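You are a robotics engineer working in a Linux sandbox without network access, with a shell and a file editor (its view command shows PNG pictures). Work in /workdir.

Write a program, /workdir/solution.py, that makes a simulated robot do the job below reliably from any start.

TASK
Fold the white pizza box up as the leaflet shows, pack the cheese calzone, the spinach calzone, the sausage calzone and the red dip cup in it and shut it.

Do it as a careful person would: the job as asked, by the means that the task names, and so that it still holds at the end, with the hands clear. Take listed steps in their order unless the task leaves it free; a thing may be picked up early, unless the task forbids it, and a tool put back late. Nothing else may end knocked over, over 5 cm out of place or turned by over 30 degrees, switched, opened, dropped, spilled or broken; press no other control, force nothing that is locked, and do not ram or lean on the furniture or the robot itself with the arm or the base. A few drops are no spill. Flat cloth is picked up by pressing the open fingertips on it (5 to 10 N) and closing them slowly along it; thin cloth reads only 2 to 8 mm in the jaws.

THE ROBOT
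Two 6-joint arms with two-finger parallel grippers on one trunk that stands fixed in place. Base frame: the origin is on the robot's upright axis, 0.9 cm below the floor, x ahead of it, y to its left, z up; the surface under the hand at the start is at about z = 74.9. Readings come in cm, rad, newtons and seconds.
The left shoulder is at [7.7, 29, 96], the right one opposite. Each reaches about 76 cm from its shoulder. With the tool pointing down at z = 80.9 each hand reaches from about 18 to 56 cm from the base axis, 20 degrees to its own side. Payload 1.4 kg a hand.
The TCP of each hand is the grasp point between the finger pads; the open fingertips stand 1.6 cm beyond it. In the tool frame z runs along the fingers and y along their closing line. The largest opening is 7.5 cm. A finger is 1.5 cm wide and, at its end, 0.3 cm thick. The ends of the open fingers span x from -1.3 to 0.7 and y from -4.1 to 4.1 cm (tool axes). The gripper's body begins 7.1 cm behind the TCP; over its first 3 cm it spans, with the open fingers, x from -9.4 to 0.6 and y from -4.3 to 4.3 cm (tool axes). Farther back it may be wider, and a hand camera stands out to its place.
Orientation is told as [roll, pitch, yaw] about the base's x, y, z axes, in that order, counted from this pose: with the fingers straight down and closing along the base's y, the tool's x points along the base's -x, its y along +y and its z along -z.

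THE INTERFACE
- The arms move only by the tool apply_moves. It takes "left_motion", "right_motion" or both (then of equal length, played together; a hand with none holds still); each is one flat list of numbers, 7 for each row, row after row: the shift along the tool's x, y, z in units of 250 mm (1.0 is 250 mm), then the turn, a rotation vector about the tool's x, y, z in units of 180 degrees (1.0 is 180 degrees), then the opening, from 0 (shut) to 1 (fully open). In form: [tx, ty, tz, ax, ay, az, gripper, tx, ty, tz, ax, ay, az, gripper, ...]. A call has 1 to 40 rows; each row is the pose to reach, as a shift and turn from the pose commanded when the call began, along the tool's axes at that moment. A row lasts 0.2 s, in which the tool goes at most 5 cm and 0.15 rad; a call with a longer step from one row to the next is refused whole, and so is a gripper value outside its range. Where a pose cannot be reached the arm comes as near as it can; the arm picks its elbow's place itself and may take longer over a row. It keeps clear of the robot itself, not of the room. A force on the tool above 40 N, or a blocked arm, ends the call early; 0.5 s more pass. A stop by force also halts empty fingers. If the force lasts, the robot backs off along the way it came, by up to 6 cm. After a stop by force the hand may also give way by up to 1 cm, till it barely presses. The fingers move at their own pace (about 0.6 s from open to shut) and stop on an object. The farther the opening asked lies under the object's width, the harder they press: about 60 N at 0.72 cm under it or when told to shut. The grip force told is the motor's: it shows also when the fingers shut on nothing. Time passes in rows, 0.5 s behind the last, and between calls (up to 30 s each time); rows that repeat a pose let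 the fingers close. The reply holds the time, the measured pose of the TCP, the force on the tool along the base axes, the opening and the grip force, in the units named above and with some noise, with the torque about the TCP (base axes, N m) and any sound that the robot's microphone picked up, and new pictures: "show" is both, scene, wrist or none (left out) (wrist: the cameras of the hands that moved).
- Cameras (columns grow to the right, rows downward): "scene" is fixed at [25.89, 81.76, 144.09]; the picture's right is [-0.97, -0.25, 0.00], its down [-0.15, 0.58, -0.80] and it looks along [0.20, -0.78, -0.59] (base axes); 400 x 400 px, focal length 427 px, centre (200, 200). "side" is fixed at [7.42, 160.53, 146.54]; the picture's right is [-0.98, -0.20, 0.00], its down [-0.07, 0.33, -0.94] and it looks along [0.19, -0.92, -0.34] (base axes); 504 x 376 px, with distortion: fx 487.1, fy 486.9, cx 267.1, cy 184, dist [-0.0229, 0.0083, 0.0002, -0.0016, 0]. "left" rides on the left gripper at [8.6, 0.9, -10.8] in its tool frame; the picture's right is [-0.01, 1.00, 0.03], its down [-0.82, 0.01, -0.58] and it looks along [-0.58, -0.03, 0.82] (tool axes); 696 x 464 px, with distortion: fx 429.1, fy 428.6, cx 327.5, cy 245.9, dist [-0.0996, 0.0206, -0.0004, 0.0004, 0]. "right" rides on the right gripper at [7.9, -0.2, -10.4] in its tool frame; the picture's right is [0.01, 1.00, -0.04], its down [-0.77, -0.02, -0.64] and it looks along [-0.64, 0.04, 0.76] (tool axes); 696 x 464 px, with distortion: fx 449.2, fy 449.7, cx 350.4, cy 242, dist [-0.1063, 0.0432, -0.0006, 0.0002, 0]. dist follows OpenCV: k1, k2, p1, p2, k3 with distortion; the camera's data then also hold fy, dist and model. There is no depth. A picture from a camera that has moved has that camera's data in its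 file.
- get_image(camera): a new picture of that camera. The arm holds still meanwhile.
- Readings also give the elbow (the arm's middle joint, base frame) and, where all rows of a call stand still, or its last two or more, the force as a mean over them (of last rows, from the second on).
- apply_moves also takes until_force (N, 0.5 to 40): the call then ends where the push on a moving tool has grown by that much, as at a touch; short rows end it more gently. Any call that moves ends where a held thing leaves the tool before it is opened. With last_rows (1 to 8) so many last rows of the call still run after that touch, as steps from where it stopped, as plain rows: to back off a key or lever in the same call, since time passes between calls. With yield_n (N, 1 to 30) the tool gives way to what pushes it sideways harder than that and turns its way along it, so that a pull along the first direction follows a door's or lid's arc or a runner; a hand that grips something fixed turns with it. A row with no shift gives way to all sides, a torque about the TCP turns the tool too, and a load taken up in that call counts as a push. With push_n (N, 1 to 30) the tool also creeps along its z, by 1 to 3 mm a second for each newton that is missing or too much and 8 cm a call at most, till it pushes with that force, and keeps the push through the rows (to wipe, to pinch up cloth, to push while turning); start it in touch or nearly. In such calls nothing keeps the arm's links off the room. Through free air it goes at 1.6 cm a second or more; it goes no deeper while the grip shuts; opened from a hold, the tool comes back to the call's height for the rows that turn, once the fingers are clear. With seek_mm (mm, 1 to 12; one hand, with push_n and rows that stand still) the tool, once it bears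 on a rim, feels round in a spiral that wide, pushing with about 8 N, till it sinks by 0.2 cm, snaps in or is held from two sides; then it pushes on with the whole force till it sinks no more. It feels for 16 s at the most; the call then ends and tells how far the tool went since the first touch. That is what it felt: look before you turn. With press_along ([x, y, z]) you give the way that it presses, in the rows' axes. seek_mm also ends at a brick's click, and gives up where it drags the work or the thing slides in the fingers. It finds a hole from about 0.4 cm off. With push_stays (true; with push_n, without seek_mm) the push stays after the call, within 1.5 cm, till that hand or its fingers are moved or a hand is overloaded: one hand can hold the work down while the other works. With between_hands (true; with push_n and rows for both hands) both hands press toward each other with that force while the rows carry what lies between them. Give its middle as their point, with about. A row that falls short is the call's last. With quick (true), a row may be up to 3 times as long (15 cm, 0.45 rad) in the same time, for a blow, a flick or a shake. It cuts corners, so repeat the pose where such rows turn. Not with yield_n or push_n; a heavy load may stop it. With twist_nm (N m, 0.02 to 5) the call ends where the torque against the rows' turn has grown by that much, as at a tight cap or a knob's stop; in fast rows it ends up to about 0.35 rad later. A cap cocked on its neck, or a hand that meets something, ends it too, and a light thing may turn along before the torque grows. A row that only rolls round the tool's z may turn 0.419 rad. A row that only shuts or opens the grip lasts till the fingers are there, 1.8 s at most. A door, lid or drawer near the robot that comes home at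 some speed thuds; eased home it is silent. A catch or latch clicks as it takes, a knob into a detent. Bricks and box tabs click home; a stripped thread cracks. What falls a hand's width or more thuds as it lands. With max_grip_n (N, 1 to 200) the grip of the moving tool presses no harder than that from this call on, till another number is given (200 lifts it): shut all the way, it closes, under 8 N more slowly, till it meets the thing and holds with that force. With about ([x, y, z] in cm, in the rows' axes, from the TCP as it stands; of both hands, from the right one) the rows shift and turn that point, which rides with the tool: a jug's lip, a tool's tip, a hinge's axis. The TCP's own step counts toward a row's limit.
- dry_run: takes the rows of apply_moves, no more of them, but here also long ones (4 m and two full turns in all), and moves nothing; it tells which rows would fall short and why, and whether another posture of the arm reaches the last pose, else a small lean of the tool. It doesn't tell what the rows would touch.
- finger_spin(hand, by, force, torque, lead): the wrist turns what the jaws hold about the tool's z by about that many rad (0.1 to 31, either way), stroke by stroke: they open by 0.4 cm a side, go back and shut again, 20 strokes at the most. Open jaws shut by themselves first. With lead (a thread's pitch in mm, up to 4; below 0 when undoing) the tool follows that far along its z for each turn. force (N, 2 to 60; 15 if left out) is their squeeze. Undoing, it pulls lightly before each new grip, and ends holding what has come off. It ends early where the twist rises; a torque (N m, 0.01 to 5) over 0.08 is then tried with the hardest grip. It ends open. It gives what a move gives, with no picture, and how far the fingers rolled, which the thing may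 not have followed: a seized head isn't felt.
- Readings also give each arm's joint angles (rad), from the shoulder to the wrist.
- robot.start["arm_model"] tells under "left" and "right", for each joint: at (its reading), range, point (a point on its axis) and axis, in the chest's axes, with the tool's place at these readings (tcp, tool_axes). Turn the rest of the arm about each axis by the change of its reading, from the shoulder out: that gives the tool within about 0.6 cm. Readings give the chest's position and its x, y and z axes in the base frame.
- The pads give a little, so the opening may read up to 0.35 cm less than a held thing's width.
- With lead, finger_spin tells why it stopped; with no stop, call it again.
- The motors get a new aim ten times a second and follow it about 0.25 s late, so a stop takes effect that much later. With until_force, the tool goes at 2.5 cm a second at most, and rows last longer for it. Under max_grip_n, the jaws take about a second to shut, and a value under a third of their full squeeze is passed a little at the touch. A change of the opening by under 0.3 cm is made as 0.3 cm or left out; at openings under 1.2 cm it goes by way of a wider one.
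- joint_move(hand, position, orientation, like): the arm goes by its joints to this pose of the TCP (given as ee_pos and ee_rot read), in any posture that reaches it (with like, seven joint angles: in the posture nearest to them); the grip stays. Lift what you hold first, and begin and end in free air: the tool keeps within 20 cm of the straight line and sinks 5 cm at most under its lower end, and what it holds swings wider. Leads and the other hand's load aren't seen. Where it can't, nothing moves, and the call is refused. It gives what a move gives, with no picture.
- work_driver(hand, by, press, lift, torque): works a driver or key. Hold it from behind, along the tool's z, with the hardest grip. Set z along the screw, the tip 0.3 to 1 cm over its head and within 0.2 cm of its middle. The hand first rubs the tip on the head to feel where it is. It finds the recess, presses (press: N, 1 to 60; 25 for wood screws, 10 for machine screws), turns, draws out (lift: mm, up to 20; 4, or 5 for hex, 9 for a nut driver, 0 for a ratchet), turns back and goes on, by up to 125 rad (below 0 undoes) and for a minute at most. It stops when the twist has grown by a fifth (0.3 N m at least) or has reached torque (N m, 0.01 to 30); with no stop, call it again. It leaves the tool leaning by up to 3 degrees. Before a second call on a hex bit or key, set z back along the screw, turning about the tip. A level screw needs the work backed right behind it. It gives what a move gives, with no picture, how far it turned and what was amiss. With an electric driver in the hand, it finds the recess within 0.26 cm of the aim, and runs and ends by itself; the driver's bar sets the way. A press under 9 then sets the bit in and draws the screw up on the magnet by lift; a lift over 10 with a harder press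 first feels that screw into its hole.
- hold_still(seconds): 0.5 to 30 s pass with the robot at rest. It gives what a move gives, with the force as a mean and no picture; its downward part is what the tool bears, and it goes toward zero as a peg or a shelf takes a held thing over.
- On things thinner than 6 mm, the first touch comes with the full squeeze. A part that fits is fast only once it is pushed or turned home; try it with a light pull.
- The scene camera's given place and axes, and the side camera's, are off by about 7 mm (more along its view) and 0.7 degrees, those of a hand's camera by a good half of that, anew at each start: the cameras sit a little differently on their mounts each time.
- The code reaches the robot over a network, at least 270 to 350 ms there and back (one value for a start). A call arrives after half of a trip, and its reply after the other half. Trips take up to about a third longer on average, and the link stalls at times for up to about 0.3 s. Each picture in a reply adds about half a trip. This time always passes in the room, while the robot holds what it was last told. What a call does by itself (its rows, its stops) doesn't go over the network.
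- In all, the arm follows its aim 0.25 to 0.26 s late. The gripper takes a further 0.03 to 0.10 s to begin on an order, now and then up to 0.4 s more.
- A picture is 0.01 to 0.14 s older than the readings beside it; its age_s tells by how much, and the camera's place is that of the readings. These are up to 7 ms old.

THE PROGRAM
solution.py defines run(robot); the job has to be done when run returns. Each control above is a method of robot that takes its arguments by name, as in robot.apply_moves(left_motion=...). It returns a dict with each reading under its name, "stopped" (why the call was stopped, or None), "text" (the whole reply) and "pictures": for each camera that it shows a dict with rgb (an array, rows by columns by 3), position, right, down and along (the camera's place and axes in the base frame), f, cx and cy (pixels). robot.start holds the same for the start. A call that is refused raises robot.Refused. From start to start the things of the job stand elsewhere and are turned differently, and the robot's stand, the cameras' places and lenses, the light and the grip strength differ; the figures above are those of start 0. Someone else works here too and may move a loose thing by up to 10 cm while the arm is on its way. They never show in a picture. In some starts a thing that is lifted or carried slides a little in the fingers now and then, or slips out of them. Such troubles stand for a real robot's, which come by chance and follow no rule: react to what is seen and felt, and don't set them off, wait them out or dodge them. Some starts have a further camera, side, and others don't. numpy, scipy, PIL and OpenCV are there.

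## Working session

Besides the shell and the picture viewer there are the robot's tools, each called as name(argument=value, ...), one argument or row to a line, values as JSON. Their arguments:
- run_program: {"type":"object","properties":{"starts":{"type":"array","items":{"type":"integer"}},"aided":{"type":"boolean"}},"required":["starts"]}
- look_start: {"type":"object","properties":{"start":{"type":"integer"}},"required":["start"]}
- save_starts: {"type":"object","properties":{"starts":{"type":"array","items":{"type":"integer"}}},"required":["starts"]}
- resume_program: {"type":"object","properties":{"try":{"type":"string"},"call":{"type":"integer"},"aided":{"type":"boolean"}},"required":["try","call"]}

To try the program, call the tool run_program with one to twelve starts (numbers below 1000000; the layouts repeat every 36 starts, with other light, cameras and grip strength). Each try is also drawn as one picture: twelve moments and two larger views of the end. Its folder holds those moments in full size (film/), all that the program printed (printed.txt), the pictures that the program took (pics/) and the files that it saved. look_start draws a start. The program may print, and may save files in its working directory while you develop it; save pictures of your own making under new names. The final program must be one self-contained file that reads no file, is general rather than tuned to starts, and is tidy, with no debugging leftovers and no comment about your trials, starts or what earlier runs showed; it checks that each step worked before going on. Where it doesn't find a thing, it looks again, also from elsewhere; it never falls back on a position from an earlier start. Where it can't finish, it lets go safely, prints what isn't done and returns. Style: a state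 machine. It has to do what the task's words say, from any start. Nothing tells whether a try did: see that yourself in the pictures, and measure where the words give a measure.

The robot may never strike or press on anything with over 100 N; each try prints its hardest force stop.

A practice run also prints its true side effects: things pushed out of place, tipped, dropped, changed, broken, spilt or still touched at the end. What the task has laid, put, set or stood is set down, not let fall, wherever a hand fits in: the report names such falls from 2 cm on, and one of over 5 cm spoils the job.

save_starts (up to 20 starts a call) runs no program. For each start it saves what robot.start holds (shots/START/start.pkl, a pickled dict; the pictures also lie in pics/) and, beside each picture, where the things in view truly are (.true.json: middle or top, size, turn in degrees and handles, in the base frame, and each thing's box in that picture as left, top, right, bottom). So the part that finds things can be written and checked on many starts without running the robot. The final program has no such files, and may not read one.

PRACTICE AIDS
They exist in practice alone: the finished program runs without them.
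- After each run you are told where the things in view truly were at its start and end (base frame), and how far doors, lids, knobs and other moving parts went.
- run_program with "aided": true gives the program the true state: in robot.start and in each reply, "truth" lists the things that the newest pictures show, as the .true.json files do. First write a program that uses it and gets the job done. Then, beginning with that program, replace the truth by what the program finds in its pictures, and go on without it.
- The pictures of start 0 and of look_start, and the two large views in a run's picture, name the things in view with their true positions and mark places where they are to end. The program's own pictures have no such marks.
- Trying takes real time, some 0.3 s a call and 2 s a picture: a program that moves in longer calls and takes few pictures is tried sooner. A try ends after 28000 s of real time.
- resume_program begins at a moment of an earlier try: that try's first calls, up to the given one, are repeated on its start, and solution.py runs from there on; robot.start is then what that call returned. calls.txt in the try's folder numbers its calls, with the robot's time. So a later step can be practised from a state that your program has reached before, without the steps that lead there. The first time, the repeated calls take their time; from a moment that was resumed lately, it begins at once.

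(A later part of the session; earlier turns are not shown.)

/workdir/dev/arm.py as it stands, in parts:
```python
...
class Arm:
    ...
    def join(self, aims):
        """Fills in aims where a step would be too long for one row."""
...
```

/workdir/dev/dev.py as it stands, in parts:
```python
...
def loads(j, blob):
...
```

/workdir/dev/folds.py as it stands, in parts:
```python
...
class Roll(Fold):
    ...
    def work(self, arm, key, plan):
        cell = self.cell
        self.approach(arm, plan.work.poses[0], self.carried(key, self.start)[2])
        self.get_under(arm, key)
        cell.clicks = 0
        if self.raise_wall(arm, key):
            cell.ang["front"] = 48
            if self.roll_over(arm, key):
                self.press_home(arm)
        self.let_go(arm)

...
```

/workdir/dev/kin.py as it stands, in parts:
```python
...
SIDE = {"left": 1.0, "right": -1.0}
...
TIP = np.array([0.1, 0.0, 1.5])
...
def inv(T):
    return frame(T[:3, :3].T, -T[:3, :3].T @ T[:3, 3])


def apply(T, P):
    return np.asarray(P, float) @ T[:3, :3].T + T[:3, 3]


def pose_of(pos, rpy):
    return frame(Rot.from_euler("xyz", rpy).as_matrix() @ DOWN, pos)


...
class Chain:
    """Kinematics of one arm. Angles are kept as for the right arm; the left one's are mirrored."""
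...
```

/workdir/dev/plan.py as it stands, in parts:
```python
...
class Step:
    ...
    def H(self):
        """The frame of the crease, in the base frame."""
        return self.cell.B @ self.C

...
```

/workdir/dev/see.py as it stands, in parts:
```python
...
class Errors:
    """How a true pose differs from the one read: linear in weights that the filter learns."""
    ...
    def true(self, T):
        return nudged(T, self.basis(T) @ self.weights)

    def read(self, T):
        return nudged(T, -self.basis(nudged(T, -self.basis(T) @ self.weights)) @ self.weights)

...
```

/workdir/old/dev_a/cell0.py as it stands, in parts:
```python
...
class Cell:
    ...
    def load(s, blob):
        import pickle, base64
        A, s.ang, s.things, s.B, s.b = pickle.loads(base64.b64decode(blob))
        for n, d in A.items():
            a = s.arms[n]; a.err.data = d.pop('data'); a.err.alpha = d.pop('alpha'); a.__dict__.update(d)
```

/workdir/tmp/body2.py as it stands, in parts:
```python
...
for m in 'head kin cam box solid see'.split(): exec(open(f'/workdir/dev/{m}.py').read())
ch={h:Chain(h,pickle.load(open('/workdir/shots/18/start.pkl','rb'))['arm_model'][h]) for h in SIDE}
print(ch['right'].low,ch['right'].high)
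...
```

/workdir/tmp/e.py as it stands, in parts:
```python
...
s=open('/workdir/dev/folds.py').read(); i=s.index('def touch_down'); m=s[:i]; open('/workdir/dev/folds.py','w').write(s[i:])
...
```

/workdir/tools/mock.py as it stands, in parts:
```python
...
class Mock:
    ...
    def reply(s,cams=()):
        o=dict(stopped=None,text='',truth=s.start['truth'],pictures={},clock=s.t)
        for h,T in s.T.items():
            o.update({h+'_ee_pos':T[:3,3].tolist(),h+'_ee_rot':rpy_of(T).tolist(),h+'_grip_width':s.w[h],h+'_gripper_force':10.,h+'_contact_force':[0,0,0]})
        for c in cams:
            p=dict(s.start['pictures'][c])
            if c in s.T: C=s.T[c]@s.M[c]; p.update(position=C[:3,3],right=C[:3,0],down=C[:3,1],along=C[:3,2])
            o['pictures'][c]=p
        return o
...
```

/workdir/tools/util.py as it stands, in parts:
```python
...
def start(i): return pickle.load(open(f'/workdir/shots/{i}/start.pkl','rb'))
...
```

```bash
cd /workdir && sed -n 1,89p dev/solid.py; cat dev/dev.py | sed -n 1,158p | cut -c1-220
```

```text
def _finger():
    """Spheres (x, y outward from the pad, z, radius) that fill one finger."""
    S = []
    for z, back, thick in ((1.3, -0.4, 0.3), (0.8, -0.8, 0.34), (0.1, -1.3, 0.45), (-0.8, -2.2, 0.65), (-1.9, -3.3, 0.9),
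                           (-3.2, -4.9, 1.3), (-4.6, -7.5, 1.7), (-6.0, -9.4, 2.2)):
        r = thick / 2
        S += [(x, r, z, r) for x in np.linspace(0.7 - r, back + r, int((0.7 - back) / (1.4 * thick)) + 2)]
    return np.array(S)


FINGER = _finger()
PALM = np.array([(-4.4, 0, z, 3.0) for z in (-11.0, -13.5, -16.0, -18.5)]
                + [(x, y, -8.1, 1.2) for x in (-8.3, -5.7, -3.1, -0.5) for y in (-3.3, -1.1, 1.1, 3.3)]
                + [(x, 0, -12.3, 0.7) for x in (0.0, 2.0, 4.0, 6.0)] + [(8.8, 0, -11.6, 2.0), (-8.3, 0, -10, 1.5)])
HAND = np.vstack([FINGER, FINGER * (1, -1, 1, 1), PALM])
SPREAD = np.outer(np.repeat([0.5, -0.5, 0], [len(FINGER), len(FINGER), len(PALM)]), (0, 1, 0, 0))


def hand_spheres(width):
    """Spheres of the whole hand in the tool frame, the fingers first."""
    return HAND + np.multiply.outer(width, SPREAD)


def finger_spheres(width):
    return hand_spheres(width)[:2 * len(FINGER)]


def moved(T, S):
    """The spheres (.., n, 4) as poses (.., 4, 4) carry them."""
    centres = S[..., :3] @ np.swapaxes(T[..., :3, :3], -1, -2) + T[..., None, :3, 3]
    return np.concatenate([centres, S[..., 3:] + 0 * centres[..., :1]], -1)


def lowest(S):
    return (S[..., 2] - S[..., 3]).min(-1)


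def arm_spheres(chain, q, width):
    """Spheres (.., n, 4) of the hand, the upper arm, the forearm and the wrist, in the base frame."""
    P, A, T = chain.joints(q)
    shoulder, elbow, pitch, wrist = (P[..., k:k + 1, :] for k in range(1, 5))
    across, up = A[..., 1:2, :], -A[..., 4:5, :]
    knee = elbow + 0.057 * (pitch - elbow) - 0.231 * np.cross(across, pitch - elbow)
    t = np.linspace(0, 1, 7)[:, None]
    centres = np.concatenate([shoulder + t[1:] * (elbow - shoulder), knee + t * (pitch - knee),
                              wrist + 6.5 * up, pitch + 3.0 * up + 0.3 * (wrist - pitch)], -2)
    radii = np.r_[[4.5] * 5, 7.0, 5.5, [3.6] * 5, 4.0, 4.0, 3.3][:, None] + 0 * centres[..., :1]
    return np.concatenate([moved(T, hand_spheres(width)), np.concatenate([centres, radii], -1)], -2)


def own_gap(chain, S):
    """How far the hand, among an arm's spheres, stays from the shoulder, and its camera from the arm."""
    shoulder = np.linalg.norm(S[..., :-15, :3] - chain.base, axis=-1) - S[..., :-15, 3] - 8.3
    camera = np.linalg.norm(S[..., -17:-16, :3] - S[..., -15:-3, :3], axis=-1) - S[..., -15:-3, 3] - 2
    return np.minimum(shoulder.min(-1), camera.min(-1))


# Among an arm's spheres: all but the fingertips, and a thinned set that still marks its whole outline.
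BULK = np.r_[HAND[:, 2] < -2.5, np.ones(15, bool)]
SPARSE = np.r_[0:2 * len(FINGER):13, 2 * len(FINGER):len(BULK)]


def gap_between(A, B):
    """Least distance of the spheres A (.., n, 4) from the spheres B (m, 4)."""
    d = (cdist(A[..., :3].reshape(-1, 3), B[:, :3]) - B[:, 3]).min(1)
    return (d.reshape(A.shape[:-1]) - A[..., 3]).min(-1)


class Blocks:
    """Obstacles as turned blocks, each given as (pose, low corner, high corner)."""

    def __init__(self, blocks):
        self.R = np.array([T[:3, :3] for T, _, _ in blocks])
        self.middle = np.array([apply(T, np.add(a, b) / 2) for T, a, b in blocks])
        self.half = np.array([np.subtract(b, a) / 2 for _, a, b in blocks])

    def gap(self, S):
        """Least distance of the spheres (.., n, 4) from the blocks."""
        P, least = S[..., :3].reshape(-1, 3), np.inf
        for R, middle, half in zip(self.R, self.middle, self.half):
            d = np.abs((P - middle) @ R) - half
            out = np.maximum(d, 0)
            deep = np.minimum(np.maximum(np.maximum(d[:, 0], d[:, 1]), d[:, 2]), 0)
            least = np.minimum(least, np.sqrt(np.einsum("ij,ij->i", out, out)) + deep)
        return (least.reshape(S.shape[:-1]) - S[..., 3]).min(-1)


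TRUNK = [(np.eye(4), (-8, -45, 79), (19.5, 45, 88.3)), (np.eye(4), (-8, -7, 0), (8, 7, 81)),
         (np.eye(4), (-3, -3, 80), (3, 3, 200))]
# ---- development only ----
import pickle as _pk, time as _time, sys as _sys, base64 as _b64, zlib as _zl
TRUE = {'right side': 'side+', 'left side': 'side-', 'front wall': 'front', 'wall top': 'rim', 'inner wall': 'inner', 'back wall': 'back', 'lid': 'lid', 'lid flap': 'flap',
        'right lid wing': 'wing+', 'left lid wing': 'wing-', 'right front ear': 'front ear+', 'left front ear': 'front ear-', 'right back ear': 'back ear+', 'left back ear': 'back ear-'}
MOCK = False; ECHO = False; STOP = globals().get('STOP'); BLOB = globals().get('BLOB'); MAXFAULT = globals().get('MAXFAULT', 6)
def short(n): return n.replace('front ear', 'fe').replace('back ear', 'be').replace('side', 's').replace('wing', 'w')
def fmt(k): return ','.join(f'{v:g}' for v in k)


class Logged:
    def __init__(s, robot):
        s._r = robot; s.start = robot.start; s.Refused = robot.Refused; s.log = []; s.n = 0; s.lines = []; s.tru = dict.fromkeys(PANELS, 0.0); s.food = {}; s.b = None; s.peak = {}
        s._add('start', {}, robot.start)
    def _add(s, name, kw, o):
        d = {k: v for k, v in o.items() if k not in ('pictures',)}; d['pictures'] = {}
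        for c, p in (o.get('pictures') or {}).items():
            if not MOCK: p = dict(p); p['png'] = cv2.imencode('.png', p.pop('rgb')[:, :, ::-1])[1]; d['pictures'][c] = p
        f = _sys._getframe(2); names = []
        while f and f.f_code.co_name != 'visit': names.append(f.f_code.co_name); f = f.f_back
        s.log.append(dict(n=s.n, call=name, kw=kw, out=d, tag='<'.join(n for n in names if n not in ('call', 'send', 'advance', 'perform', 'g', 'wrapped'))[:60]))
        T = {t['name']: t for t in o.get('truth', [])}
        for k, v in TRUE.items():
            if 'white pizza box ' + k in T: s.tru[v] = T['white pizza box ' + k]['now']; s.peak[v] = max(s.peak.get(v, 0), s.tru[v])
        s.food.update({n: t for n, t in T.items() if 'calzone' in n or 'dip cup' in n}); s.b = T.get('white pizza box', s.b)
        if o.get('heard'): s.say('  heard', o['heard'])
    def say(s, *a):
        s.lines.append(f'[{s.n}] ' + ' '.join(map(str, a)))
        if ECHO: print(s.lines[-1], flush=True)
    def __getattr__(s, name):
        f = getattr(s._r, name)
        def g(**kw):
            o = f(**kw); s.n += 1; s._add(name, kw, o); return o
        return g


def patch(cls, name):
    def deco(g):
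        f = getattr(cls, name)
        def wrapped(*a, **k): return g(f, *a, **k)
        setattr(cls, name, wrapped)
    return deco


def who(c): return f'{c.arm.name[0]}({fmt(c.key)})' if c else ''


@patch(Step, 'perform')
def g(f, s, plan):
    R.peak = {}; R.notes = []; n0 = R.n
    try: f(s, plan)
    finally:
        c = s.cell; names = family('front') + ['side+', 'side-', 'front ear+', 'front ear-'] if isinstance(s, Roll) else family('back') + ['back ear+', 'back ear-'] if s.name == 'lid' else family(s.name)[:2] + [PANELS[s.
        R.say(f'{n0}', type(s).__name__, short(s.name), who(plan.work), who(plan.help), f'v{plan.score:.2f}', *R.notes, f'^{R.peak.get(s.name, 0):.0f}', *[f'{short(n)}={R.tru[n]:.0f}({c.ang[n]:.0f})' for n in names],
              f'| {c.B[0, 3]:.1f} {c.B[1, 3]:.1f} {yaw_of(c.B) / DEG % 360:.0f}', *([f"e{R.b['centre'][0] - c.B[0, 3]:.1f},{R.b['centre'][1] - c.B[1, 3]:.1f},{wrap(R.b['yaw'] * DEG - yaw_of(c.B)) / DEG:.0f}"] if R.b and 


@patch(Fold, 'swing')
def g(f, s, *a, **k):
    n = R.n; r = f(s, *a, **k); R.notes.append(f'sw{r:.0f}/{R.n - n}'); return r


@patch(Sweep, 'meet_edge')
def g(f, s, *a):
    C = s.C; r = f(s, *a); R.notes.append(f'm{(inv(C) @ s.C)[0, 3]:.1f}'); return r


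@patch(ShutLid, 'follow')
def g(f, s, arm, key, start, end, *a):
    if end in (150, 163) and not MOCK: R.get_image(camera='scene')
    return f(s, arm, key, start, end, *a)


@patch(Carry, 'pick')
def g(f, s, arm, grasp):
    r = f(s, arm, grasp); R.notes.append(f'w{arm.width} d{(r - grasp)[:3, 3].round(1)}'); return r


@patch(Carry, 'perform')
def g(f, s):
    R.notes = []; n0 = R.n; p = s.food.place
    try: f(s)
    finally:
        T = s.targets[s.choice.key[-1]][1]; t = min(R.food.values(), key=lambda t: np.linalg.norm(s.food.place - t['centre'][:2]), default=None)
        R.say(n0, 'Carry', s.food.kind, p.round(), who(s.choice), f'v{s.score:.2f} to {T[:2, 3].round(1)}{yaw_of(T) / DEG:.0f}', *R.notes, 'seen', apply(inv(s.cell.B), np.r_[s.food.place, 0])[:2].round(1), f'{s.food.doub
              *(['true', apply(inv(level(*R.b['centre'][:2], R.b['yaw'], R.b['centre'][2])), t['centre']).round(1), t['tilt']] if t and not MOCK else []))


@patch(Rake, 'perform')
def g(f, s):
    n0 = R.n; p = s.food.place; nm = min(R.food, key=lambda n: np.linalg.norm(p - R.food[n]['centre'][:2]), default=None); t0 = R.food.get(nm)
    try: f(s)
    finally:
        t = R.food.get(nm)
        R.say(n0, 'Rake', nm and nm[:3], p.round(), who(s.choice), f'v{s.choice.score:.2f}', *(['true', np.round(t0['centre'][:2]), t0['yaw'], np.round(t['centre'][:2]), t['yaw']] if t and not MOCK else []))


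@patch(Belief, 'study')
def g(f, s, shot):
    r = f(s, shot)
    if r[1] < 0 and s is J.cell.box: R.say('  disagrees', shot.camera, round(r[0]))
    return r


CASES = []; CHEAT = globals().get('CHEAT')
@patch(Cell, 'inspect')
def g(f, c, shots, names):
    if not MOCK:
        S = [{**{k: v for k, v in s.__dict__.items() if k not in ('rgb', 'grey', 'light', 'warmth')}, 'png': cv2.imencode('.png', s.rgb[:, :, ::-1])[1], 'hidden': cv2.imencode('.png', s.hidden.astype(np.uint8))[1]} for s
        CASES.append(dict(n=R.n, step=type(J.step).__name__, names=list(names), shots=S, tru=dict(R.tru), b=R.b, box=copy.deepcopy({k: v for k, v in c.box.__dict__.items() if k != 'errors'}),
                          weights={n: e.weights.copy() for n, e in c.box.errors.items()}, food=[dict(x.__dict__) for x in c.food], edges=c.edges, tfood=copy.deepcopy(R.food), leaflet=c.leaflet))
    try: f(c, shots, names)
    finally:
        bad = [n for n, a in c.ang.items() if abs(a - R.tru[n]) > (18 if n in ('rim', 'inner') else 8)] if R.b and not MOCK else []
        if bad: R.say('  MISREAD', *[f'{short(n)}={R.tru[n]:.0f}({c.ang[n]:.0f})' for n in bad])
        if bad and CHEAT: c.box.assume(LATCHED if R.tru['rim'] > 65 and R.tru['front'] > 80 else {n: R.tru[n] for n in family('front')} if c.box.latched else {}); c.box.assume({n: R.tru[n] for n in bad if not (c.box.latc


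def dumps(j):
    c = j.cell; d = {k: v for k, v in c.__dict__.items() if k not in ('robot', 'arms', 'box', 'fresh', 'food', 'tried')}
    K = {k: v for k, v in c.box.__dict__.items() if k != 'errors'}; K['P'] = np.linalg.cholesky(K['P'] + 1e-9 * np.eye(len(K['P']))).astype(np.float32)
    return _zl.compress(_pk.dumps(({n: {k: v for k, v in a.__dict__.items() if k not in ('cell', 'chain', 'err')} for n, a in c.arms.items()}, {n: e.weights for n, e in c.box.errors.items()}, K, d,
                                   [f.__dict__ for f in c.food], {k: v for k, v in c.tried.items() if isinstance(k, tuple)}, j.state.name, j.stage.name, R.n)))


def loads(j, blob):
    c = j.cell; A, E, K, d, F, tried, state, stage, R.n = _pk.loads(_zl.decompress(blob)); c.__dict__.update(d); L = K['P'].astype(float); K['P'] = L @ L.T; c.box.__dict__.update(K)
    for n in A: c.arms[n].__dict__.update(A[n])
    for n in E: c.box.errors[n].weights = E[n]
    c.food = [Food.__new__(Food) for _ in F]
    for f, v in zip(c.food, F): f.toll = 0.12; f.__dict__.update(v)
    c.tried.update(tried); j.state, j.stage, j.first = State[state], State[stage], []


@patch(Job, 'visit')
def g(f, j, state):
    if not MOCK: R.log[-1]['state'] = dumps(j)
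    if state.name == STOP or j.visits[State.RECOVER] >= MAXFAULT: return State.DONE
    t = _time.process_time(); nxt = f(j, state); c = j.cell
    if nxt is State.RECOVER: R.say('FAULT', state.name, j.trouble[:110])
    elif state in (State.SURVEY, State.RECOVER, State.FIND_FOOD, State.CHECK):
        R.say(state.name, f'{c.B[:3, 3].round(1)} {yaw_of(c.B) / DEG % 360:.0f}', R.b and (R.b['centre'], R.b['yaw']), f'inland {c.edges and c.inland(c.B[:3, 3]).round(1)}', *[f'{x.kind[:2]}{x.place.round()}' for x in c.
              *([a.offset[:3, 3].round(1) for a in c.arms.values()] if state is State.SURVEY else [f'{short(n)}={R.tru[n]:.0f}({a:.0f})' for n, a in c.ang.items() if abs(a - R.tru[n]) > 8 or state is State.CHECK and n in
    if _time.process_time() - t > 25: R.say('  slow', round(_time.process_time() - t))
    return nxt


def run(robot):
    import traceback
    global R, J
    R = Logged(robot); t = _time.process_time(); J = None
    try:
        J = Job(R)
        if BLOB and robot.start['clock'] > 0: loads(J, _b64.b64decode(BLOB[min(BLOB, key=lambda t: abs(t - robot.start['clock']))]))
        globals().get('main', Job.run)(J)
    except Exception:
        R.say('ERROR', *[l + '\n' for l in traceback.format_exc().split('\n') if l.strip(' ~^')][-9:])
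    R.say('END', J and J.stage.name, 'faults', J and J.visits[State.RECOVER], 'cpu', round(_time.process_time() - t))
    if not MOCK: _pk.dump(R.log, open('log.pkl', 'wb')); _pk.dump((robot.start['arm_model'], CASES), open('cases.pkl', 'wb')); open('notes.txt', 'w').write('\n'.join(R.lines) + '\n'); print(R.lines[-1])
```

```bash
cd /workdir && python3 - <<'E'
import pickle,zlib,numpy as np
for m in 'head kin cam box solid see'.split(): exec(open(f'/workdir/dev/{m}.py').read())
for r in ('385','377'):
  L=pickle.load(open(f'/workdir/runs/090_start{r}/log.pkl','rb'))
  for e in L:
    if 'state' in e and (440<e['n']<560 if r=='385' else 590<e['n']<700):
        K=pickle.loads(zlib.decompress(e['state']))[2]; print(r,e['n'],round(K['angles']['back ear-']),end='; ')
E
sed -n '/^class Belief/,/^def search_box/p' dev/see.py; cat dev/things.py
```

```text
385 443 87; 385 460 87; 385 480 87; 385 490 87; 385 509 87; 385 530 87; 385 546 70; 377 599 87; 377 614 87; 377 634 88; 377 648 82; 377 665 82; 377 680 86; 377 696 87; class Belief:
    """The box's place and crease angles, and the errors of the arms and the scene camera (a Kalman filter)."""

    SLACK = np.diag([0.07] * 3 + [0.003] * 3) ** 2

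    def __init__(self, errors):
        self.errors = errors
        ends = np.cumsum([4] + [len(e.weights) for e in errors.values()])
        self.part = {n: slice(a, b) for n, a, b in zip(errors, ends, ends[1:])}
        self.P = np.eye(ends[-1])
        self.B = shift(41, 7, 74.3)
        self.angles, self.doubt = dict.fromkeys(NAMES, 0.0), dict.fromkeys(NAMES, 0.0)

    @property
    def latched(self):
        return self.angles["rim"] == LATCHED["rim"]

    def assume(self, guess=()):
        """Takes the crease angles as roughly known, but for those of flat panels and of a latched front."""
        self.angles.update(guess)
        self.doubt = {n: 0.0 if a == 0 or self.latched and n in LATCHED else 4.5 for n, a in self.angles.items()}

    def loosen(self, cm, degrees):
        self.P[[0, 1, 3], [0, 1, 3]] += np.square([cm, cm, degrees * DEG])

    def link(self, camera, read):
        """How the state moves the camera's carrier against the box."""
        H = np.zeros((6, len(self.P)))
        H[:3, :3], H[:, 3] = -np.eye(3), -np.r_[cross(Z, read[:3, 3] - self.B[:3, 3]), Z]
        H[:, self.part[camera]] = self.errors[camera].basis(read)
        return H, H @ self.P @ H.T + self.SLACK * (0.01 if camera == "scene" else 1)

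    def fit(self, shot):
        S = self.link(shot.camera, shot.read)[1]
        return fit_box(shot, self.B, self.place(shot), self.angles, self.doubt, S)

    def place(self, shot):
        """Gives the picture its true pose, as far as that is known, and returns that of its carrier."""
        carrier = self.errors[shot.camera].true(shot.read)
        shot.T = carrier @ shot.mount
        return carrier

    def study(self, shot):
        """Learns from a picture if it agrees. Gives its evidence and verdict: 1 agrees, -1 doesn't, 0 shows nothing."""
        fit = self.fit(shot)
        if not fit:
            return 0.0, 0
        verdict = -1 if fit["share"] <= 0.6 else int(fit["evidence"] > 12)
        if verdict > 0:
            self.learn(shot, fit)
        return fit["evidence"], verdict

    def learn(self, shot, fit):
        H, S = self.link(shot.camera, shot.read)
        K = np.linalg.solve(S, H @ self.P).T
        self.correct(K @ fit["move"], K @ (S - fit["cov"]) @ K.T)
        self.angles.update(fit["angles"])
        self.doubt.update({n: max(d, 1.5) for n, d in fit["doubt"].items()})
        self.place(shot)

    def correct(self, change, gain):
        self.P -= (gain + gain.T) / 2
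        self.B = frame(rz(change[3]) @ self.B[:3, :3], self.B[:3, 3] + change[:3])
        for name, e in self.errors.items():
            e.weights = e.weights + change[self.part[name]]


def search_box(shot, B, angles, span, turn):
def _arc(a, b, y, z, end):
    t = np.linspace(0, end, 17)
    return np.c_[a * np.cos(t), y + b * np.sin(t), z + 0 * t]


# For each kind: points that span its coloured part, and the mix of log colours that is 1 on it and 0 on the table.
LOOKS = {"calzone": (np.r_[_arc(5.4, 5.3, -2.6, 0.3, np.pi), _arc(3.6, 2.6, -1.8, 1.8, np.pi)], (1.5, 3.5, -5.0)),
         "cup": (_arc(2.35, 2.35, 0, 2.6, 2 * np.pi), (2.2, -2.2, 0.0))}
BODY = {"calzone": np.array([(x, y, 1.05, 1.05) for y, end, n in ((-1.6, 4.2, 5), (0.1, 3.2, 4), (1.5, 1.0, 2))
                             for x in np.linspace(-end, end, n)]),
        "cup": np.r_[np.c_[_arc(1.45, 1.45, 0, 1.3, 2 * np.pi)[1::2], [1.35] * 8],
                     np.c_[_arc(2.3, 2.3, 0, 2.2, 2 * np.pi)[1:], [0.55] * 16]]}
WANTED = {"calzone": 3, "cup": 1}


class Map:
    """A picture laid out on a level, in squares of 0.3 cm, as far as it shows that level."""

    STEP, LOW = 0.3, np.array([6.0, -66.0])
    GRID = np.stack(np.meshgrid(np.arange(6, 96, STEP), np.arange(-66, 78, STEP)), -1)

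    def __init__(self, shot, z, blocks):
        shot = copy.copy(shot)
        shot.hidden = shot.hidden.copy()
        for block in blocks:
            shot.hide_block(*block)
        self.eye = shot.T[:3, 3] - (0, 0, z)
        uv = shot.project(np.dstack([self.GRID, np.full(self.GRID.shape[:2], z)]))
        steep = np.linalg.norm(self.GRID - self.eye[:2], axis=-1) < 2.0 * self.eye[2]
        self.shown = (shot.inside(uv) & (sample(shot.hidden, uv) < 0.01) & steep).astype(np.float32)
        self.colour = np.log(sample(cv2.GaussianBlur(shot.rgb, (0, 0), 0.8), uv) + np.float32(15))

    def at(self, image, P):
        return sample(image, ((P - self.LOW) / self.STEP).reshape(-1, *P.shape[-2:])).reshape(P.shape[:-1])

    def silhouette(self, points):
        """Points round the outline that a solid shows on the level, and their outward normals."""
        flat = self.eye[:2] + (points - self.eye)[:, :2] * (self.eye[2] / (self.eye[2] - points[:, 2:]))
        hull = cv2.convexHull(flat.astype(np.float32))[:, 0] @ (1, 1j)
        hull = np.r_[hull, hull[0]]
        run = np.r_[0, np.cumsum(np.abs(np.diff(hull)))]
        rim = np.interp(np.linspace(0, run[-1], 40, endpoint=False), run, hull)
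        normal = np.exp(1j * np.angle((np.roll(rim, 1) - np.roll(rim, -1)) * 1j))
        return np.c_[rim.real, rim.imag], np.c_[normal.real, normal.imag]

    def tint(self, kind):
        v = self.colour @ np.float32(LOOKS[kind][1])
        plain = np.median(v[self.shown > 0]) if self.shown.any() else 0
        v = np.where(self.shown > 0, v - plain, 0)
        around = cv2.medianBlur(np.clip(v[::3, ::3] * 60 + 128, 0, 255).astype(np.uint8), 29) / np.float32(60) - 128 / 60
        v = v - cv2.resize(around, v.shape[::-1])
        full = np.maximum(0.7 * cv2.dilate(cv2.blur(v, (3, 3)), np.ones((7, 7))), 0.8)
        return np.clip(1.3 * v / full - 0.3, 0, 1) * self.shown

    def fit(self, kind, tint, place):
        """The piece of food of this kind that best explains the tinted patch near a place."""
        yaw = 0.0
        for reach, step, turn in ((3.6, 0.6, 15), (0.75, 0.25, 4), (0.3, 0.1, 1.5)):
            moves = np.array(list(itertools.product(np.arange(-reach, reach + 0.01, step), repeat=2)))[:, None]
            trials = []
            for a in yaw + turn * DEG * np.array([0] if kind == "cup" else range(24) if reach > 1 else range(-3, 4)):
                rim, normal = self.silhouette(apply(frame(rz(a), (*place, 0)), LOOKS[kind][0]))
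                shown = self.at(self.shown, rim + moves + 0.4 * normal) * self.at(self.shown, rim + moves - 0.4 * normal)
                step_up = sum(w * self.at(tint, rim + moves + d * normal)
                              for d, w in ((-0.7, 0.4), (-0.15, 0.6), (0.45, -0.5), (0.8, -0.5)))
                score = (step_up * shown).sum(1) / (0.8 * shown.sum(1) + 8)
                k = score.argmax()
                trials.append((score[k], shown[k].mean(), a, place + moves[k, 0]))
            score, shown, yaw, place = max(trials, key=lambda t: t[0])
        far = np.linalg.norm(np.r_[place, 0] - self.eye)
        return Food(kind, place, yaw, 0.008 * far ** 2 / self.eye[2] + 1.5 * (1 - shown), score * (shown > 0.55))

    def food(self):
        found = []
        for kind in LOOKS:
            tint = self.tint(kind)
            full = cv2.GaussianBlur(tint, (0, 0), 1.4 / self.STEP)
            for _ in range(8):
                k = np.unravel_index(full.argmax(), full.shape)
                if full[k] < 0.45:
                    break
                found.append(self.fit(kind, tint, self.GRID[k]))
                cv2.circle(full, (int(k[1]), int(k[0])), int(4.5 / self.STEP), 0, -1)
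        found = sorted((f for f in found if f.score > 0.6), key=lambda f: -f.score)
        return [f for k, f in enumerate(found) if all(f.off(g) > 3.5 for g in found[:k])]

    def lacks(self, food):
        """Whether the picture shows that this piece of food is no longer there."""
        rim, normal = self.silhouette(apply(food.pose(0), LOOKS[food.kind][0]))
        return self.at(self.shown, rim).mean() > 0.9 and self.at(self.tint(food.kind), rim - 1.2 * normal).mean() < 0.35


class Food:
    def __init__(self, kind, place, yaw, doubt, score):
        self.kind, self.place, self.yaw, self.doubt, self.score = kind, place, yaw, doubt, score
        # What it costs a plan that this piece has to be taken out of the way.
        self.toll = 0.12

    def off(self, other):
        return np.linalg.norm(self.place - other.place)

    def pose(self, z):
        return frame(rz(self.yaw), (*self.place, z))

    def within(self, T):
        return apply(inv(T), np.r_[self.place, 0])[:2]

    def spheres(self, z):
        return moved(self.pose(z), BODY[self.kind])

    def put(self, T):
        self.place, self.yaw, self.doubt = T[:2, 3], yaw_of(T), 1.0


def find_edges(maps, middle):
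    """Frames (x inward) on the table's near edge, on its left edge and on the middle of the leaflet's foot."""
    rise, edge, count = 0, 0, 1
    for m in maps:
        shown = cv2.erode(m.shown, np.ones((7, 7)))
        smooth = cv2.GaussianBlur(m.colour, (0, 0), 1.2)
        g = cv2.Sobel(smooth, cv2.CV_32F, 1, 0) + 1j * cv2.Sobel(smooth, cv2.CV_32F, 0, 1)
        light = g.mean(-1)
        doubled = light ** 2 + 8 * ((g - light[..., None]) ** 2).sum(-1)
        rise = rise + shown * light / (np.abs(light) + 0.5)
        edge = edge + shown * doubled / (np.abs(doubled) + 0.06)
        count = count + shown
    turns, depth, along = np.arange(-36, 36.1, 0.75) * DEG, np.arange(-42, 62, 0.3), np.arange(-66, 66, 0.6)

    def scan(field, order, a):
        """The field's part across lines of this direction, by depth beyond the middle and place along them."""
        P = (middle @ (1, 1j) + np.exp(1j * a) * (depth[:, None] + 1j * along))
        image = np.pad((field / count * np.exp(-1j * order * a)).real[1:-1, 1:-1], 1).astype(np.float32)
        return maps[0].at(image, np.stack([P.real, P.imag], -1))

    def best(scores, angles):
        a, d, s = np.unravel_index(np.argmax(scores), np.shape(scores))
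        return frame(rz(angles[a]), (*middle, 0)) @ shift(depth[d], along[s] * (np.shape(scores)[2] > 1), 0)

    nears = np.array([scan(edge, 2, a).sum(1) * (depth < -6) for a in turns])
    lefts = np.array([scan(edge, 2, a + np.pi / 2).sum(1) * (depth > 18) for a in turns])
    k = (nears.max(1) + lefts.max(1)).argmax()
    # A near edge that does not show clearly lies under the robot's trunk.
    square, hidden = turns[k], 22 * (np.abs(depth + middle[0] - 14) < 0.3)
    near = best(np.maximum(nears[k], hidden)[None, :, None], [square])
    left = best(lefts[k][None, :, None], [square + np.pi / 2])
    turns, behind = square + turns[np.abs(turns) < 0.28], np.outer((depth > 12) & (depth < 42), np.abs(along) < 27)
    foot = best([cv2.blur(scan(rise, 1, a), (70, 1)) * behind for a in turns], turns)
    return near, left @ frame(rz(np.pi)), foot
```

```bash
cd /workdir && cat > tools/mv.py <<'E'
"""jumps of things while no hand touches them"""
import pickle,glob,sys,numpy as np
for d in sorted(glob.glob(f'/workdir/runs/{sys.argv[1]}*')):
    try: L=pickle.load(open(d+'/log.pkl','rb'))
    except Exception: continue
    last={}; H={}; out=[]
    for e in L:
        o=e['out']; H0=dict(H)
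        for h in ('left','right'):
            if h+'_ee_pos' in o: H[h]=np.array(o[h+'_ee_pos'])
        for t in o.get('truth',[]):
            n=t['name']
            if 'calzone' in n or 'dip cup' in n or n=='white pizza box':
                p=np.array(t['centre'])
                if n in last and np.linalg.norm((p-last[n][0])[:2])>2.5 and abs(p[2]-last[n][0][2])<0.4:
                    tag=e['tag']
                    if n!='white pizza box' and 'nudge' not in tag and 'bring' not in tag and 'put' not in tag and e['n']-last[n][1]<2 or n=='white pizza box' and e['n']<26 and 'nudge' not in tag:
                        out.append(f"{e['n']} {n[:5]} {tag[:18]} by {np.linalg.norm(p-last[n][0]):.1f} d {min(np.linalg.norm(v-last[n][0]) for v in H0.values()):.1f}>{min(np.linalg.norm(v-last[n][0]) for v in H.values()):.1f}")
                last[n]=(p,e['n'])
    if out: print(d.split('/')[-1],' | '.join(out[:3]))
E
python3 tools/mv.py '0[89][0-9]_' | cut -c1-200
```

```text
082_start12 634 chees line<work<shut by 13.9 d 16.0>20.4 | 634 spina line<work<shut by 14.0 d 6.6>19.0 | 634 sausa line<work<shut by 13.9 d 14.1>24.6
082_start15 579 chees line<follow<work<s by 10.7 d 15.1>10.0 | 579 spina line<follow<work<s by 8.4 d 18.8>12.8 | 579 sausa line<follow<work<s by 10.3 d 18.6>10.8
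082_start22 594 chees line<follow<work<s by 9.2 d 15.2>11.6 | 594 spina line<follow<work<s by 9.0 d 18.2>10.8 | 594 sausa line<follow<work<s by 9.3 d 19.6>10.6
082_start9 81 chees line<pick<carry<si by 8.6 d 10.2>3.7
085_start0 226 chees go<approach<work<e by 5.8 d 42.7>10.4
085_start1 448 red d go<carry<pack by 3.1 d 23.4>10.1 | 449 red d go<park<carry<pack by 3.6 d 10.0>23.3 | 609 chees line<follow<work<s by 3.5 d 14.5>14.5
085_start13 547 spina go<carry<pack by 5.7 d 42.2>10.6
085_start31 713 chees line<work<shut by 10.7 d 9.8>20.1 | 713 spina line<work<shut by 10.8 d 7.8>12.9 | 713 sausa line<work<shut by 10.6 d 15.7>21.2
085_start6 704 chees line<follow<work<s by 9.9 d 12.1>12.1 | 704 spina line<follow<work<s by 10.2 d 14.7>10.2 | 704 sausa line<follow<work<s by 10.2 d 15.3>8.6
085_start8 623 chees line<work<shut by 4.8 d 14.3>13.2 | 623 sausa line<work<shut by 4.8 d 8.0>12.0 | 623 red d line<work<shut by 5.3 d 14.2>12.2
088_start1 670 chees line<work<shut by 11.1 d 15.5>17.9 | 670 spina line<work<shut by 10.6 d 14.6>20.4 | 670 sausa line<work<shut by 8.9 d 7.0>13.9
088_start2 24 white through<work<sides by 4.2 d 14.0>9.3
088_start27 780 chees line<work<shut by 6.0 d 15.6>21.8 | 780 spina line<work<shut by 6.1 d 7.2>10.4 | 780 sausa line<work<shut by 6.0 d 15.1>18.4
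088_start6 681 red d go<carry<pack by 5.1 d 27.4>10.2
088_start9 805 chees line<work<shut by 13.6 d 8.8>17.5 | 805 spina line<work<shut by 13.5 d 7.2>20.5 | 805 sausa line<work<shut by 13.7 d 15.8>26.4
089_start364 450 chees line<pick<carry<pa by 7.9 d 9.9>4.1
089_start369 481 red d line<pick<carry<pa by 7.1 d 10.2>4.2
089_start379 25 white through<work<sides by 2.5 d 14.8>6.5 | 592 chees line<work<shut by 13.0 d 6.5>18.0 | 592 spina line<work<shut by 12.5 d 16.2>22.0
090_start360 86 sausa line<pick<carry<cl by 7.0 d 10.0>4.2
090_start373 188 chees line<work<ears by 4.1 d 8.0>4.6
090_start377 564 spina line<pick<carry<pa by 6.0 d 10.0>4.2 | 843 chees line<work<shut by 4.8 d 6.7>10.7 | 843 spina line<work<shut by 5.0 d 10.9>10.9
090_start382 575 chees line<pick<carry<pa by 7.4 d 10.3>4.4
090_start385 640 chees go<approach<hold<h by 3.1 d 41.0>11.8 | 640 spina go<approach<hold<h by 3.2 d 34.5>12.7 | 640 sausa go<approach<hold<h by 4.0 d 37.4>9.1
```

```bash
cd /workdir && cat > tools/ph.py <<'E'
"""press_home cycles: tip z / tilt / squeeze width"""
import pickle,glob,sys,numpy as np,zlib
for m in 'head kin cam box solid see'.split(): exec(open(f'/workdir/dev/{m}.py').read())
ch={h:Chain(h,pickle.load(open('/workdir/shots/18/start.pkl','rb'))['arm_model'][h]) for h in SIDE}; er={h:Errors(ch[h]) for h in SIDE}
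for d in sorted(glob.glob(f'/workdir/runs/{sys.argv[1]}*')):
    L=pickle.load(open(d+'/log.pkl','rb')); st=None; s=''; tru={}
    for e in L:
        o=e['out']
        for t in o.get('truth',[]): tru[t['name'].replace('white pizza box ','')]=t.get('now')
        if 'press_home' in e['tag']:
            A,E,K=pickle.loads(zlib.decompress(st))[:3]; h=[k[:-7] for k in e['kw'] if 'motion' in k][0]
            er[h].weights=E[h]; T=inv(K['B'])@er[h].true(pose_of(o[h+'_ee_pos'],o[h+'_ee_rot']))@A[h]['offset']
            if e['tag'].startswith('jaws') and o[h+'_gripper_force']>15: s+=f" z{apply(T,TIP)[2]:.1f} t{np.degrees(np.arccos(-T[2,2])):.0f} w{o[h+'_grip_width']} {tru['wall top']:.0f}+{tru['inner wall']:.0f};"
            if o.get('heard'): s+=' C'*str(o['heard']).count('click')
        elif s: print(d.split('_start')[1],e['n'],s[:150]); s=''
        if 'state' in e: st=e['state']
E
python3 tools/ph.py '0[89][089]_' | tail -40
```

```text
1 289  z3.4 t28 w0.85 57+122; z3.1 t29 w0.88 70+110; C C
10 401  z3.3 t28 w0.85 57+122; z2.9 t28 w0.87 70+110; C C
13 358  z3.5 t28 w0.82 56+123; z2.9 t29 w0.88 70+110; C C
16 319  z3.2 t28 w0.84 56+123; z3.0 t29 w0.96 70+109; z3.0 t30 w0.99 70+109; z3.0 t31 w1.05 70+109; z3.1 t32 w1.11 70+109; z3.1 t33 w1.2 70+108;
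16 365  z3.2 t29 w0.84 57+122; z2.9 t29 w0.87 69+111; C C
2 326  z3.3 t28 w0.84 56+123; z3.0 t30 w0.87 70+110; C C
21 342  z3.7 t30 w0.86 56+122; z3.7 t31 w0.88 69+111; C C
27 314  z3.5 t29 w0.84 56+123; z3.2 t30 w0.86 69+111; C C
31 354  z3.7 t29 w0.86 56+123; z3.3 t30 w0.91 69+109; z3.4 t31 w0.91 69+109; C C
5 373  z3.8 t30 w0.88 55+123; z3.7 t31 w0.88 69+111; C C
6 439  z3.5 t29 w0.84 56+122; C C
8 410  z3.4 t29 w0.86 56+122; z3.1 t29 w0.89 69+111; C C
9 393  z3.4 t28 w1.01 46+128; z3.3 t29 w0.9 69+111; C C
362 355  z3.5 t28 w0.85 54+124; z3.3 t30 w0.86 70+111; C C
364 287  z3.9 t29 w0.88 56+122; z4.1 t31 w0.88 70+110; C C
365 292  z3.4 t28 w0.83 56+123; z3.3 t29 w0.88 70+110; C C
367 329  z3.5 t29 w0.83 55+123; z3.4 t30 w0.87 69+111; C C
369 313  z3.6 t29 w0.83 56+122; z3.4 t30 w0.85 70+110; C C
370 281  z3.7 t30 w0.88 55+123; z3.5 t31 w0.9 69+111; C C
372 278  z4.1 t30 w0.86 56+123; z3.9 t31 w0.89 70+110; C C
374 366  z3.5 t28 w0.84 56+122; z3.5 t29 w0.87 69+111; C C
379 325  z3.3 t28 w0.84 57+122; z3.0 t29 w0.88 69+111; C C
388 333  z3.5 t29 w0.84 56+122; z3.3 t30 w0.88 69+111; C C
393 346  z3.3 t29 w0.83 57+122; z3.3 t30 w0.87 69+111; C C
360 330  z3.6 t28 w0.84 56+123; z3.3 t28 w0.86 70+110; C C
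373 332  z3.6 t30 w0.84 56+122; z3.2 t30 w0.87 69+111; C C
375 313  z4.0 t30 w0.8 56+123; z4.0 t31 w0.94 70+108; z4.2 t32 w0.94 70+109; z4.2 t33 w0.98 70+108; z4.1 t35 w1.01 70+108; z4.3 t35 w1.08 70+108;
375 541  z3.5 t29 w0.84 56+123; z3.5 t30 w0.88 70+110; C C
377 397  z3.5 t29 w0.83 57+122; z3.5 t30 w0.87 70+110; C C
378 288  z3.2 t29 w0.82 56+123; z2.7 t30 w0.86 70+110; C C
380 362  z3.4 t29 w0.85 56+122; z3.0 t30 w0.89 69+111; C C
382 362  z4.0 t30 w0.9 54+123; z3.9 t32 w0.93 69+109; z4.0 t33 w0.9 69+109; z4.2 t34 w0.9 69+109; z4.1 t35 w0.93 70+109; z4.2 t36 w0.95 70+109;
382 401  z3.6 t30 w0.82 57+122; z3.5 t31 w0.85 69+111; C C
383 336  z3.2 t28 w0.82 56+123; z3.3 t29 w0.89 70+110; z2.9 t29 w0.86 70+110; C C
384 288  z3.2 t28 w0.84 56+122; z3.0 t29 w0.87 70+110; C C
385 278  z3.5 t28 w0.81 56+123; z3.3 t29 w0.87 70+111; C C
386 269  z3.2 t27 w0.85 56+123; z2.9 t28 w0.87 70+110; C C
```

```bash
cd /workdir && cat tools/tk.py | head -30 | cut -c1-200; python3 tools/tk.py 090 | cut -c1-250
```

```text
"""python3 tools/tk.py RUN: lid slope / flap angle along ShutLid"""
import pickle,glob,sys,re,numpy as np
for d in sorted(glob.glob(f'/workdir/runs/{sys.argv[1]}*')):
    L=pickle.load(open(d+'/log.pkl','rb'))
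    for line in [l for l in open(d+'/notes.txt') if 'ShutLid' in l][:int(sys.argv[2]) if len(sys.argv)>2 else 1]:
        m=re.match(r'\[(\d+)\] (\d+) ShutLid lid (\S+ \S+)',line); out=[]; on=0; b0=None
        for e in L:
            if not int(m[2])<e['n']<=int(m[1]): continue
            T={t['name'].replace('white pizza box',''):t for t in e['out'].get('truth',[])}; tg=e['tag'].split('<')
            if ' lid' not in T or ' back wall' not in T or 'view' in tg or 'park' in tg: continue
            a=T[' lid']['now']+T[' back wall']['now']; on=on or a>135; b0=b0 if b0 is not None else np.array(T['']['centre'])
            if on and ('follow' in tg or 'tuck' in tg or 'bear' in tg): out.append(f"{'F' if 'follow' in tg else 'B' if 'bear' in tg else 't'}{a:.0f}/{T[' back wall']['now']:.0f}/{T.get(' lid flap',{}
        print(d.split('start')[-1],m[3],' '.join(out),f'mv{mv:.1f}' if out else '')
360 r(30,-1,0,11.5) l(-10,1) F151/90/73 F165/90/73 t159/90/116 F161/90/116 F182/88/86 mv0.5
373 r(20,-1,0,11.5) l(0,1) F149/90/75 F164/90/75 t163/87/121 F166/86/126 F179/88/88 mv0.6
377 r(30,-1,0,11.5) l(-10,1) F146/90/76 t164/86/114 F168/87/118 t170/87/113 F173/87/112 t176/87/90 F181/88/86 mv0.1
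378 r(0,-1,-4,11.5) l(-10,1)  
380 r(30,-1,0,11.5) l(-10,1) F145/90/74 t161/90/116 F161/90/116 t161/90/120 F162/90/120 t162/90/120 F163/90/124 t166/90/128 F167/89/128 t169/87/122 F171/87/122 t176/87/90 F182/89/87 F182/89/87 F182/89/87 B182/88/86 F182/88/86 mv0.7
382 r(30,-1,0,10) l(-10,1) F145/90/76 F158/90/76 t162/87/122 F165/86/127 t166/86/126 F168/87/128 t170/87/124 F172/88/124 t179/88/89 F182/89/88 F182/89/88 F182/90/89 B182/91/89 F180/88/88 mv0.2
383 r(30,-1,0,10) l(-10,1) F144/90/68 F157/90/68 t161/90/116 F161/90/117 t161/90/121 F161/90/123 t162/90/128 F162/90/128 t163/90/132 F163/90/133 t164/90/132 F164/90/132 t164/89/132 F164/89/132 t164/89/132 F164/89/132 t164/89/132 F164/89/132 F153/85/8
384 r(30,-1,0,10) l(-10,1) F144/90/75 F158/90/75 t159/90/121 F159/90/122 t159/90/126 F160/90/129 t161/90/128 F161/90/128 t161/90/129 F163/90/134 t166/89/133 F167/87/132 t169/87/129 F170/87/129 t170/87/129 F171/87/129 t178/88/89 F182/88/86 F182/88/86 
385 r(30,-1,0,11.5) l(-10,1)  
386 r(30,-1,0,11.5) l(-10,1) F147/90/76 F182/88/86 mv2.0
```

```bash
cd /workdir && cp -r dev old/dev_090 && cat tools/rp.py tools/ed.py | cut -c1-240; sed -n '/^def search_box/,$p' dev/see.py
```

```text
"""replay helpers: J=at(RUN,n) gives the job with the state saved at or before n; shots(n) pictures of call n"""
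import pickle,glob,sys,types
for m in 'head kin cam box solid see things arm cell plan folds lid pack job dev'.split(): exec(open(f'/workdir/dev/{m}.py').read())
def out(n):
    o=dict(L[n-L[0]['n']]['out']) if L[1]['n']==L[0]['n']+1 else dict(next(e for e in L if e['n']==n)['out'])
    o['pictures']={c:{**p,'rgb':cv2.imdecode(p['png'],1)[:,:,::-1].copy()} for c,p in o['pictures'].items()}; return o
def at(run,n):
    global L,R,J
    L=pickle.load(open(sorted(glob.glob(f'/workdir/runs/{run}*'))[0]+'/log.pkl','rb'))
    R=Logged(types.SimpleNamespace(start=out(L[0]['n']),Refused=KeyError)); J=Job(R)
    loads(J,[e for e in L if 'state' in e and e['n']<=n][-1]['state'])
    for e in L:
        if e['n']<=n: R._add('x',{}, {**e['out'],'pictures':{}})
    return J
def shots(n): J.cell.take(out(n)); return J.cell.fresh
def draw(shot,fit):
    im=shot.rgb[:,:,::-1].copy()
    for uv,p in zip(fit['seen'].uv,fit['picks']):
        for q in uv[::2]: cv2.circle(im,tuple(int(round(v)) for v in q),1,(0,200,0) if p else (0,0,255),-1)
    return im
def sub(f,a,b):
    f='/workdir/dev/'+f+'.py'; s=open(f).read(); assert s.count(a)==1,(f,a,s.count(a)); open(f,'w').write(s.replace(a,b))
def cut(f,a,b,new):
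    f='/workdir/dev/'+f+'.py'; s=open(f).read(); assert s.count(a)==1,(f,a,s.count(a)); i=s.index(a); j=s.index(b,i) if b else len(s); open(f,'w').write(s[:i]+new+s[j:])
def search_box(shot, B, angles, span, turn):
    """The box's most likely poses within span (cm) and turn (degrees) of B, by its edges in a distant picture."""
    cm = shot.K[0, 0] / np.linalg.norm(shot.T[:3, 3] - B[:3, 3])
    white = cv2.GaussianBlur(shot.light - shot.warmth, (0, 0), 0.15 * cm)
    gx, gy = (cv2.Sobel(white, cv2.CV_32F, *d) * (shot.hidden < 0.5) for d in ((1, 0), (0, 1)))
    size, way = np.minimum(1.25 * np.hypot(gx, gy) * float(np.hypot(1, 0.15 * cm)), 1), np.arctan2(-gy, -gx)
    maps = [size * (np.cos(way - k * np.pi / 8) > 0.94) for k in range(16)]
    maps = np.array([cv2.GaussianBlur(cv2.dilate(m, np.ones((int(1.2 * cm) + 1,) * 2)), (0, 0), 0.4 * cm) for m in maps])
    maps = np.concatenate([maps - maps.mean(0) / 2, np.maximum(maps, np.roll(maps, 8, 0)) - maps.mean(0)])
    maps[:, [0, -1]] = maps[:, :, [0, -1]] = 0
    grid = np.arange(-span, span + 0.1, 1.25)
    moves = np.array([(x, y, 0) for x in grid for y in grid])
    bare = copy.copy(shot)
    bare.hidden, bare.inside = 0 * shot.hidden, lambda uv, margin: True
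    found = []
    for a in np.arange(-turn, turn + 0.1, 3):
        T = B @ frame(rz(a * DEG))
        seen = Outline(bare, inv(T) @ shot.T, angles)
        uv = shot.project(apply(T, seen.points[:, ::3]) + moves[:, None, None])
        run = (uv[:, :, 2] - uv[:, :, 0]) @ (1, 1j)
        normal = run * (seen.normal @ (1, 1j)) / ((seen.uv[:, -1] - seen.uv[:, 0]) @ (1, 1j))
        u, v = np.moveaxis(np.clip(np.rint(uv[:, :, 1]), 0, shot.size - 1).astype(int), -1, 0)
        score = maps[np.rint(np.angle(normal) * 8 / np.pi).astype(int) % 16 + 16 * ~seen.bright, v, u] @ seen.faced
        found.append((score.max(), shift(*moves[score.argmax()]) @ T))
    peaks = [f for k, f in enumerate(found) if f[0] == max(g[0] for g in found[max(k - 2, 0):k + 3])]
    return [T for _, T in sorted(peaks, key=lambda f: -f[0])[:4]]


def find_tip(shot, grey, place):
    """Pixel of a dark fingertip that is expected at this place of the tool frame, or None."""
    near, ahead = shot.pixels(apply(inv(shot.mount), [place, place + (0.4, 0, 0.6)]))
    d = unit(ahead - near)
    n = np.array([-d[1], d[0]])
    a, b = np.meshgrid(np.arange(-60, 40, 0.5), np.arange(-45, 45, 0.5), indexing="ij")
    g = sample(grey, near + a[..., None] * d + b[..., None] * n)
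    dark, bright = np.percentile(g[:10], 12), np.percentile(g[-60:], 30)
    if bright < dark + 50:
        return None
    mask = cv2.morphologyEx((g < (dark + bright) / 2).astype(np.uint8), cv2.MORPH_OPEN, np.ones((5, 5), np.uint8))
    labels = cv2.connectedComponents(mask)[1]
    if not labels[0].any():
        return None
    mask = labels == np.bincount(labels[0][labels[0] > 0]).argmax()
    top = np.nonzero(mask.any(1))[0].max()
    if not 8 < top < 190 or mask[top - 8].sum() > 34:
        return None
    return near + (a[top, 0] + 0.25) * d + b[top - 4][mask[top - 4]].mean() * n


def tool_offset(shots):
    """Where the open fingers stand against where the camera's data put them, from several pictures, or None."""
    shot, grey = shots[0], np.max([s.grey for s in shots], 0)
    tips = np.array([(0.7, 3.85, 1.35), (0.7, -3.85, 1.35)])
    found = [find_tip(shot, grey, p) for p in tips]
    if found[0] is None or found[1] is None:
        return None
    fit = least_squares(lambda x: (shot.pixels(apply(inv(shot.mount), tips + x)) - found).ravel(), np.zeros(3))
    return shift(*fit.x) if np.abs(fit.fun).max() < 3.5 else None
```

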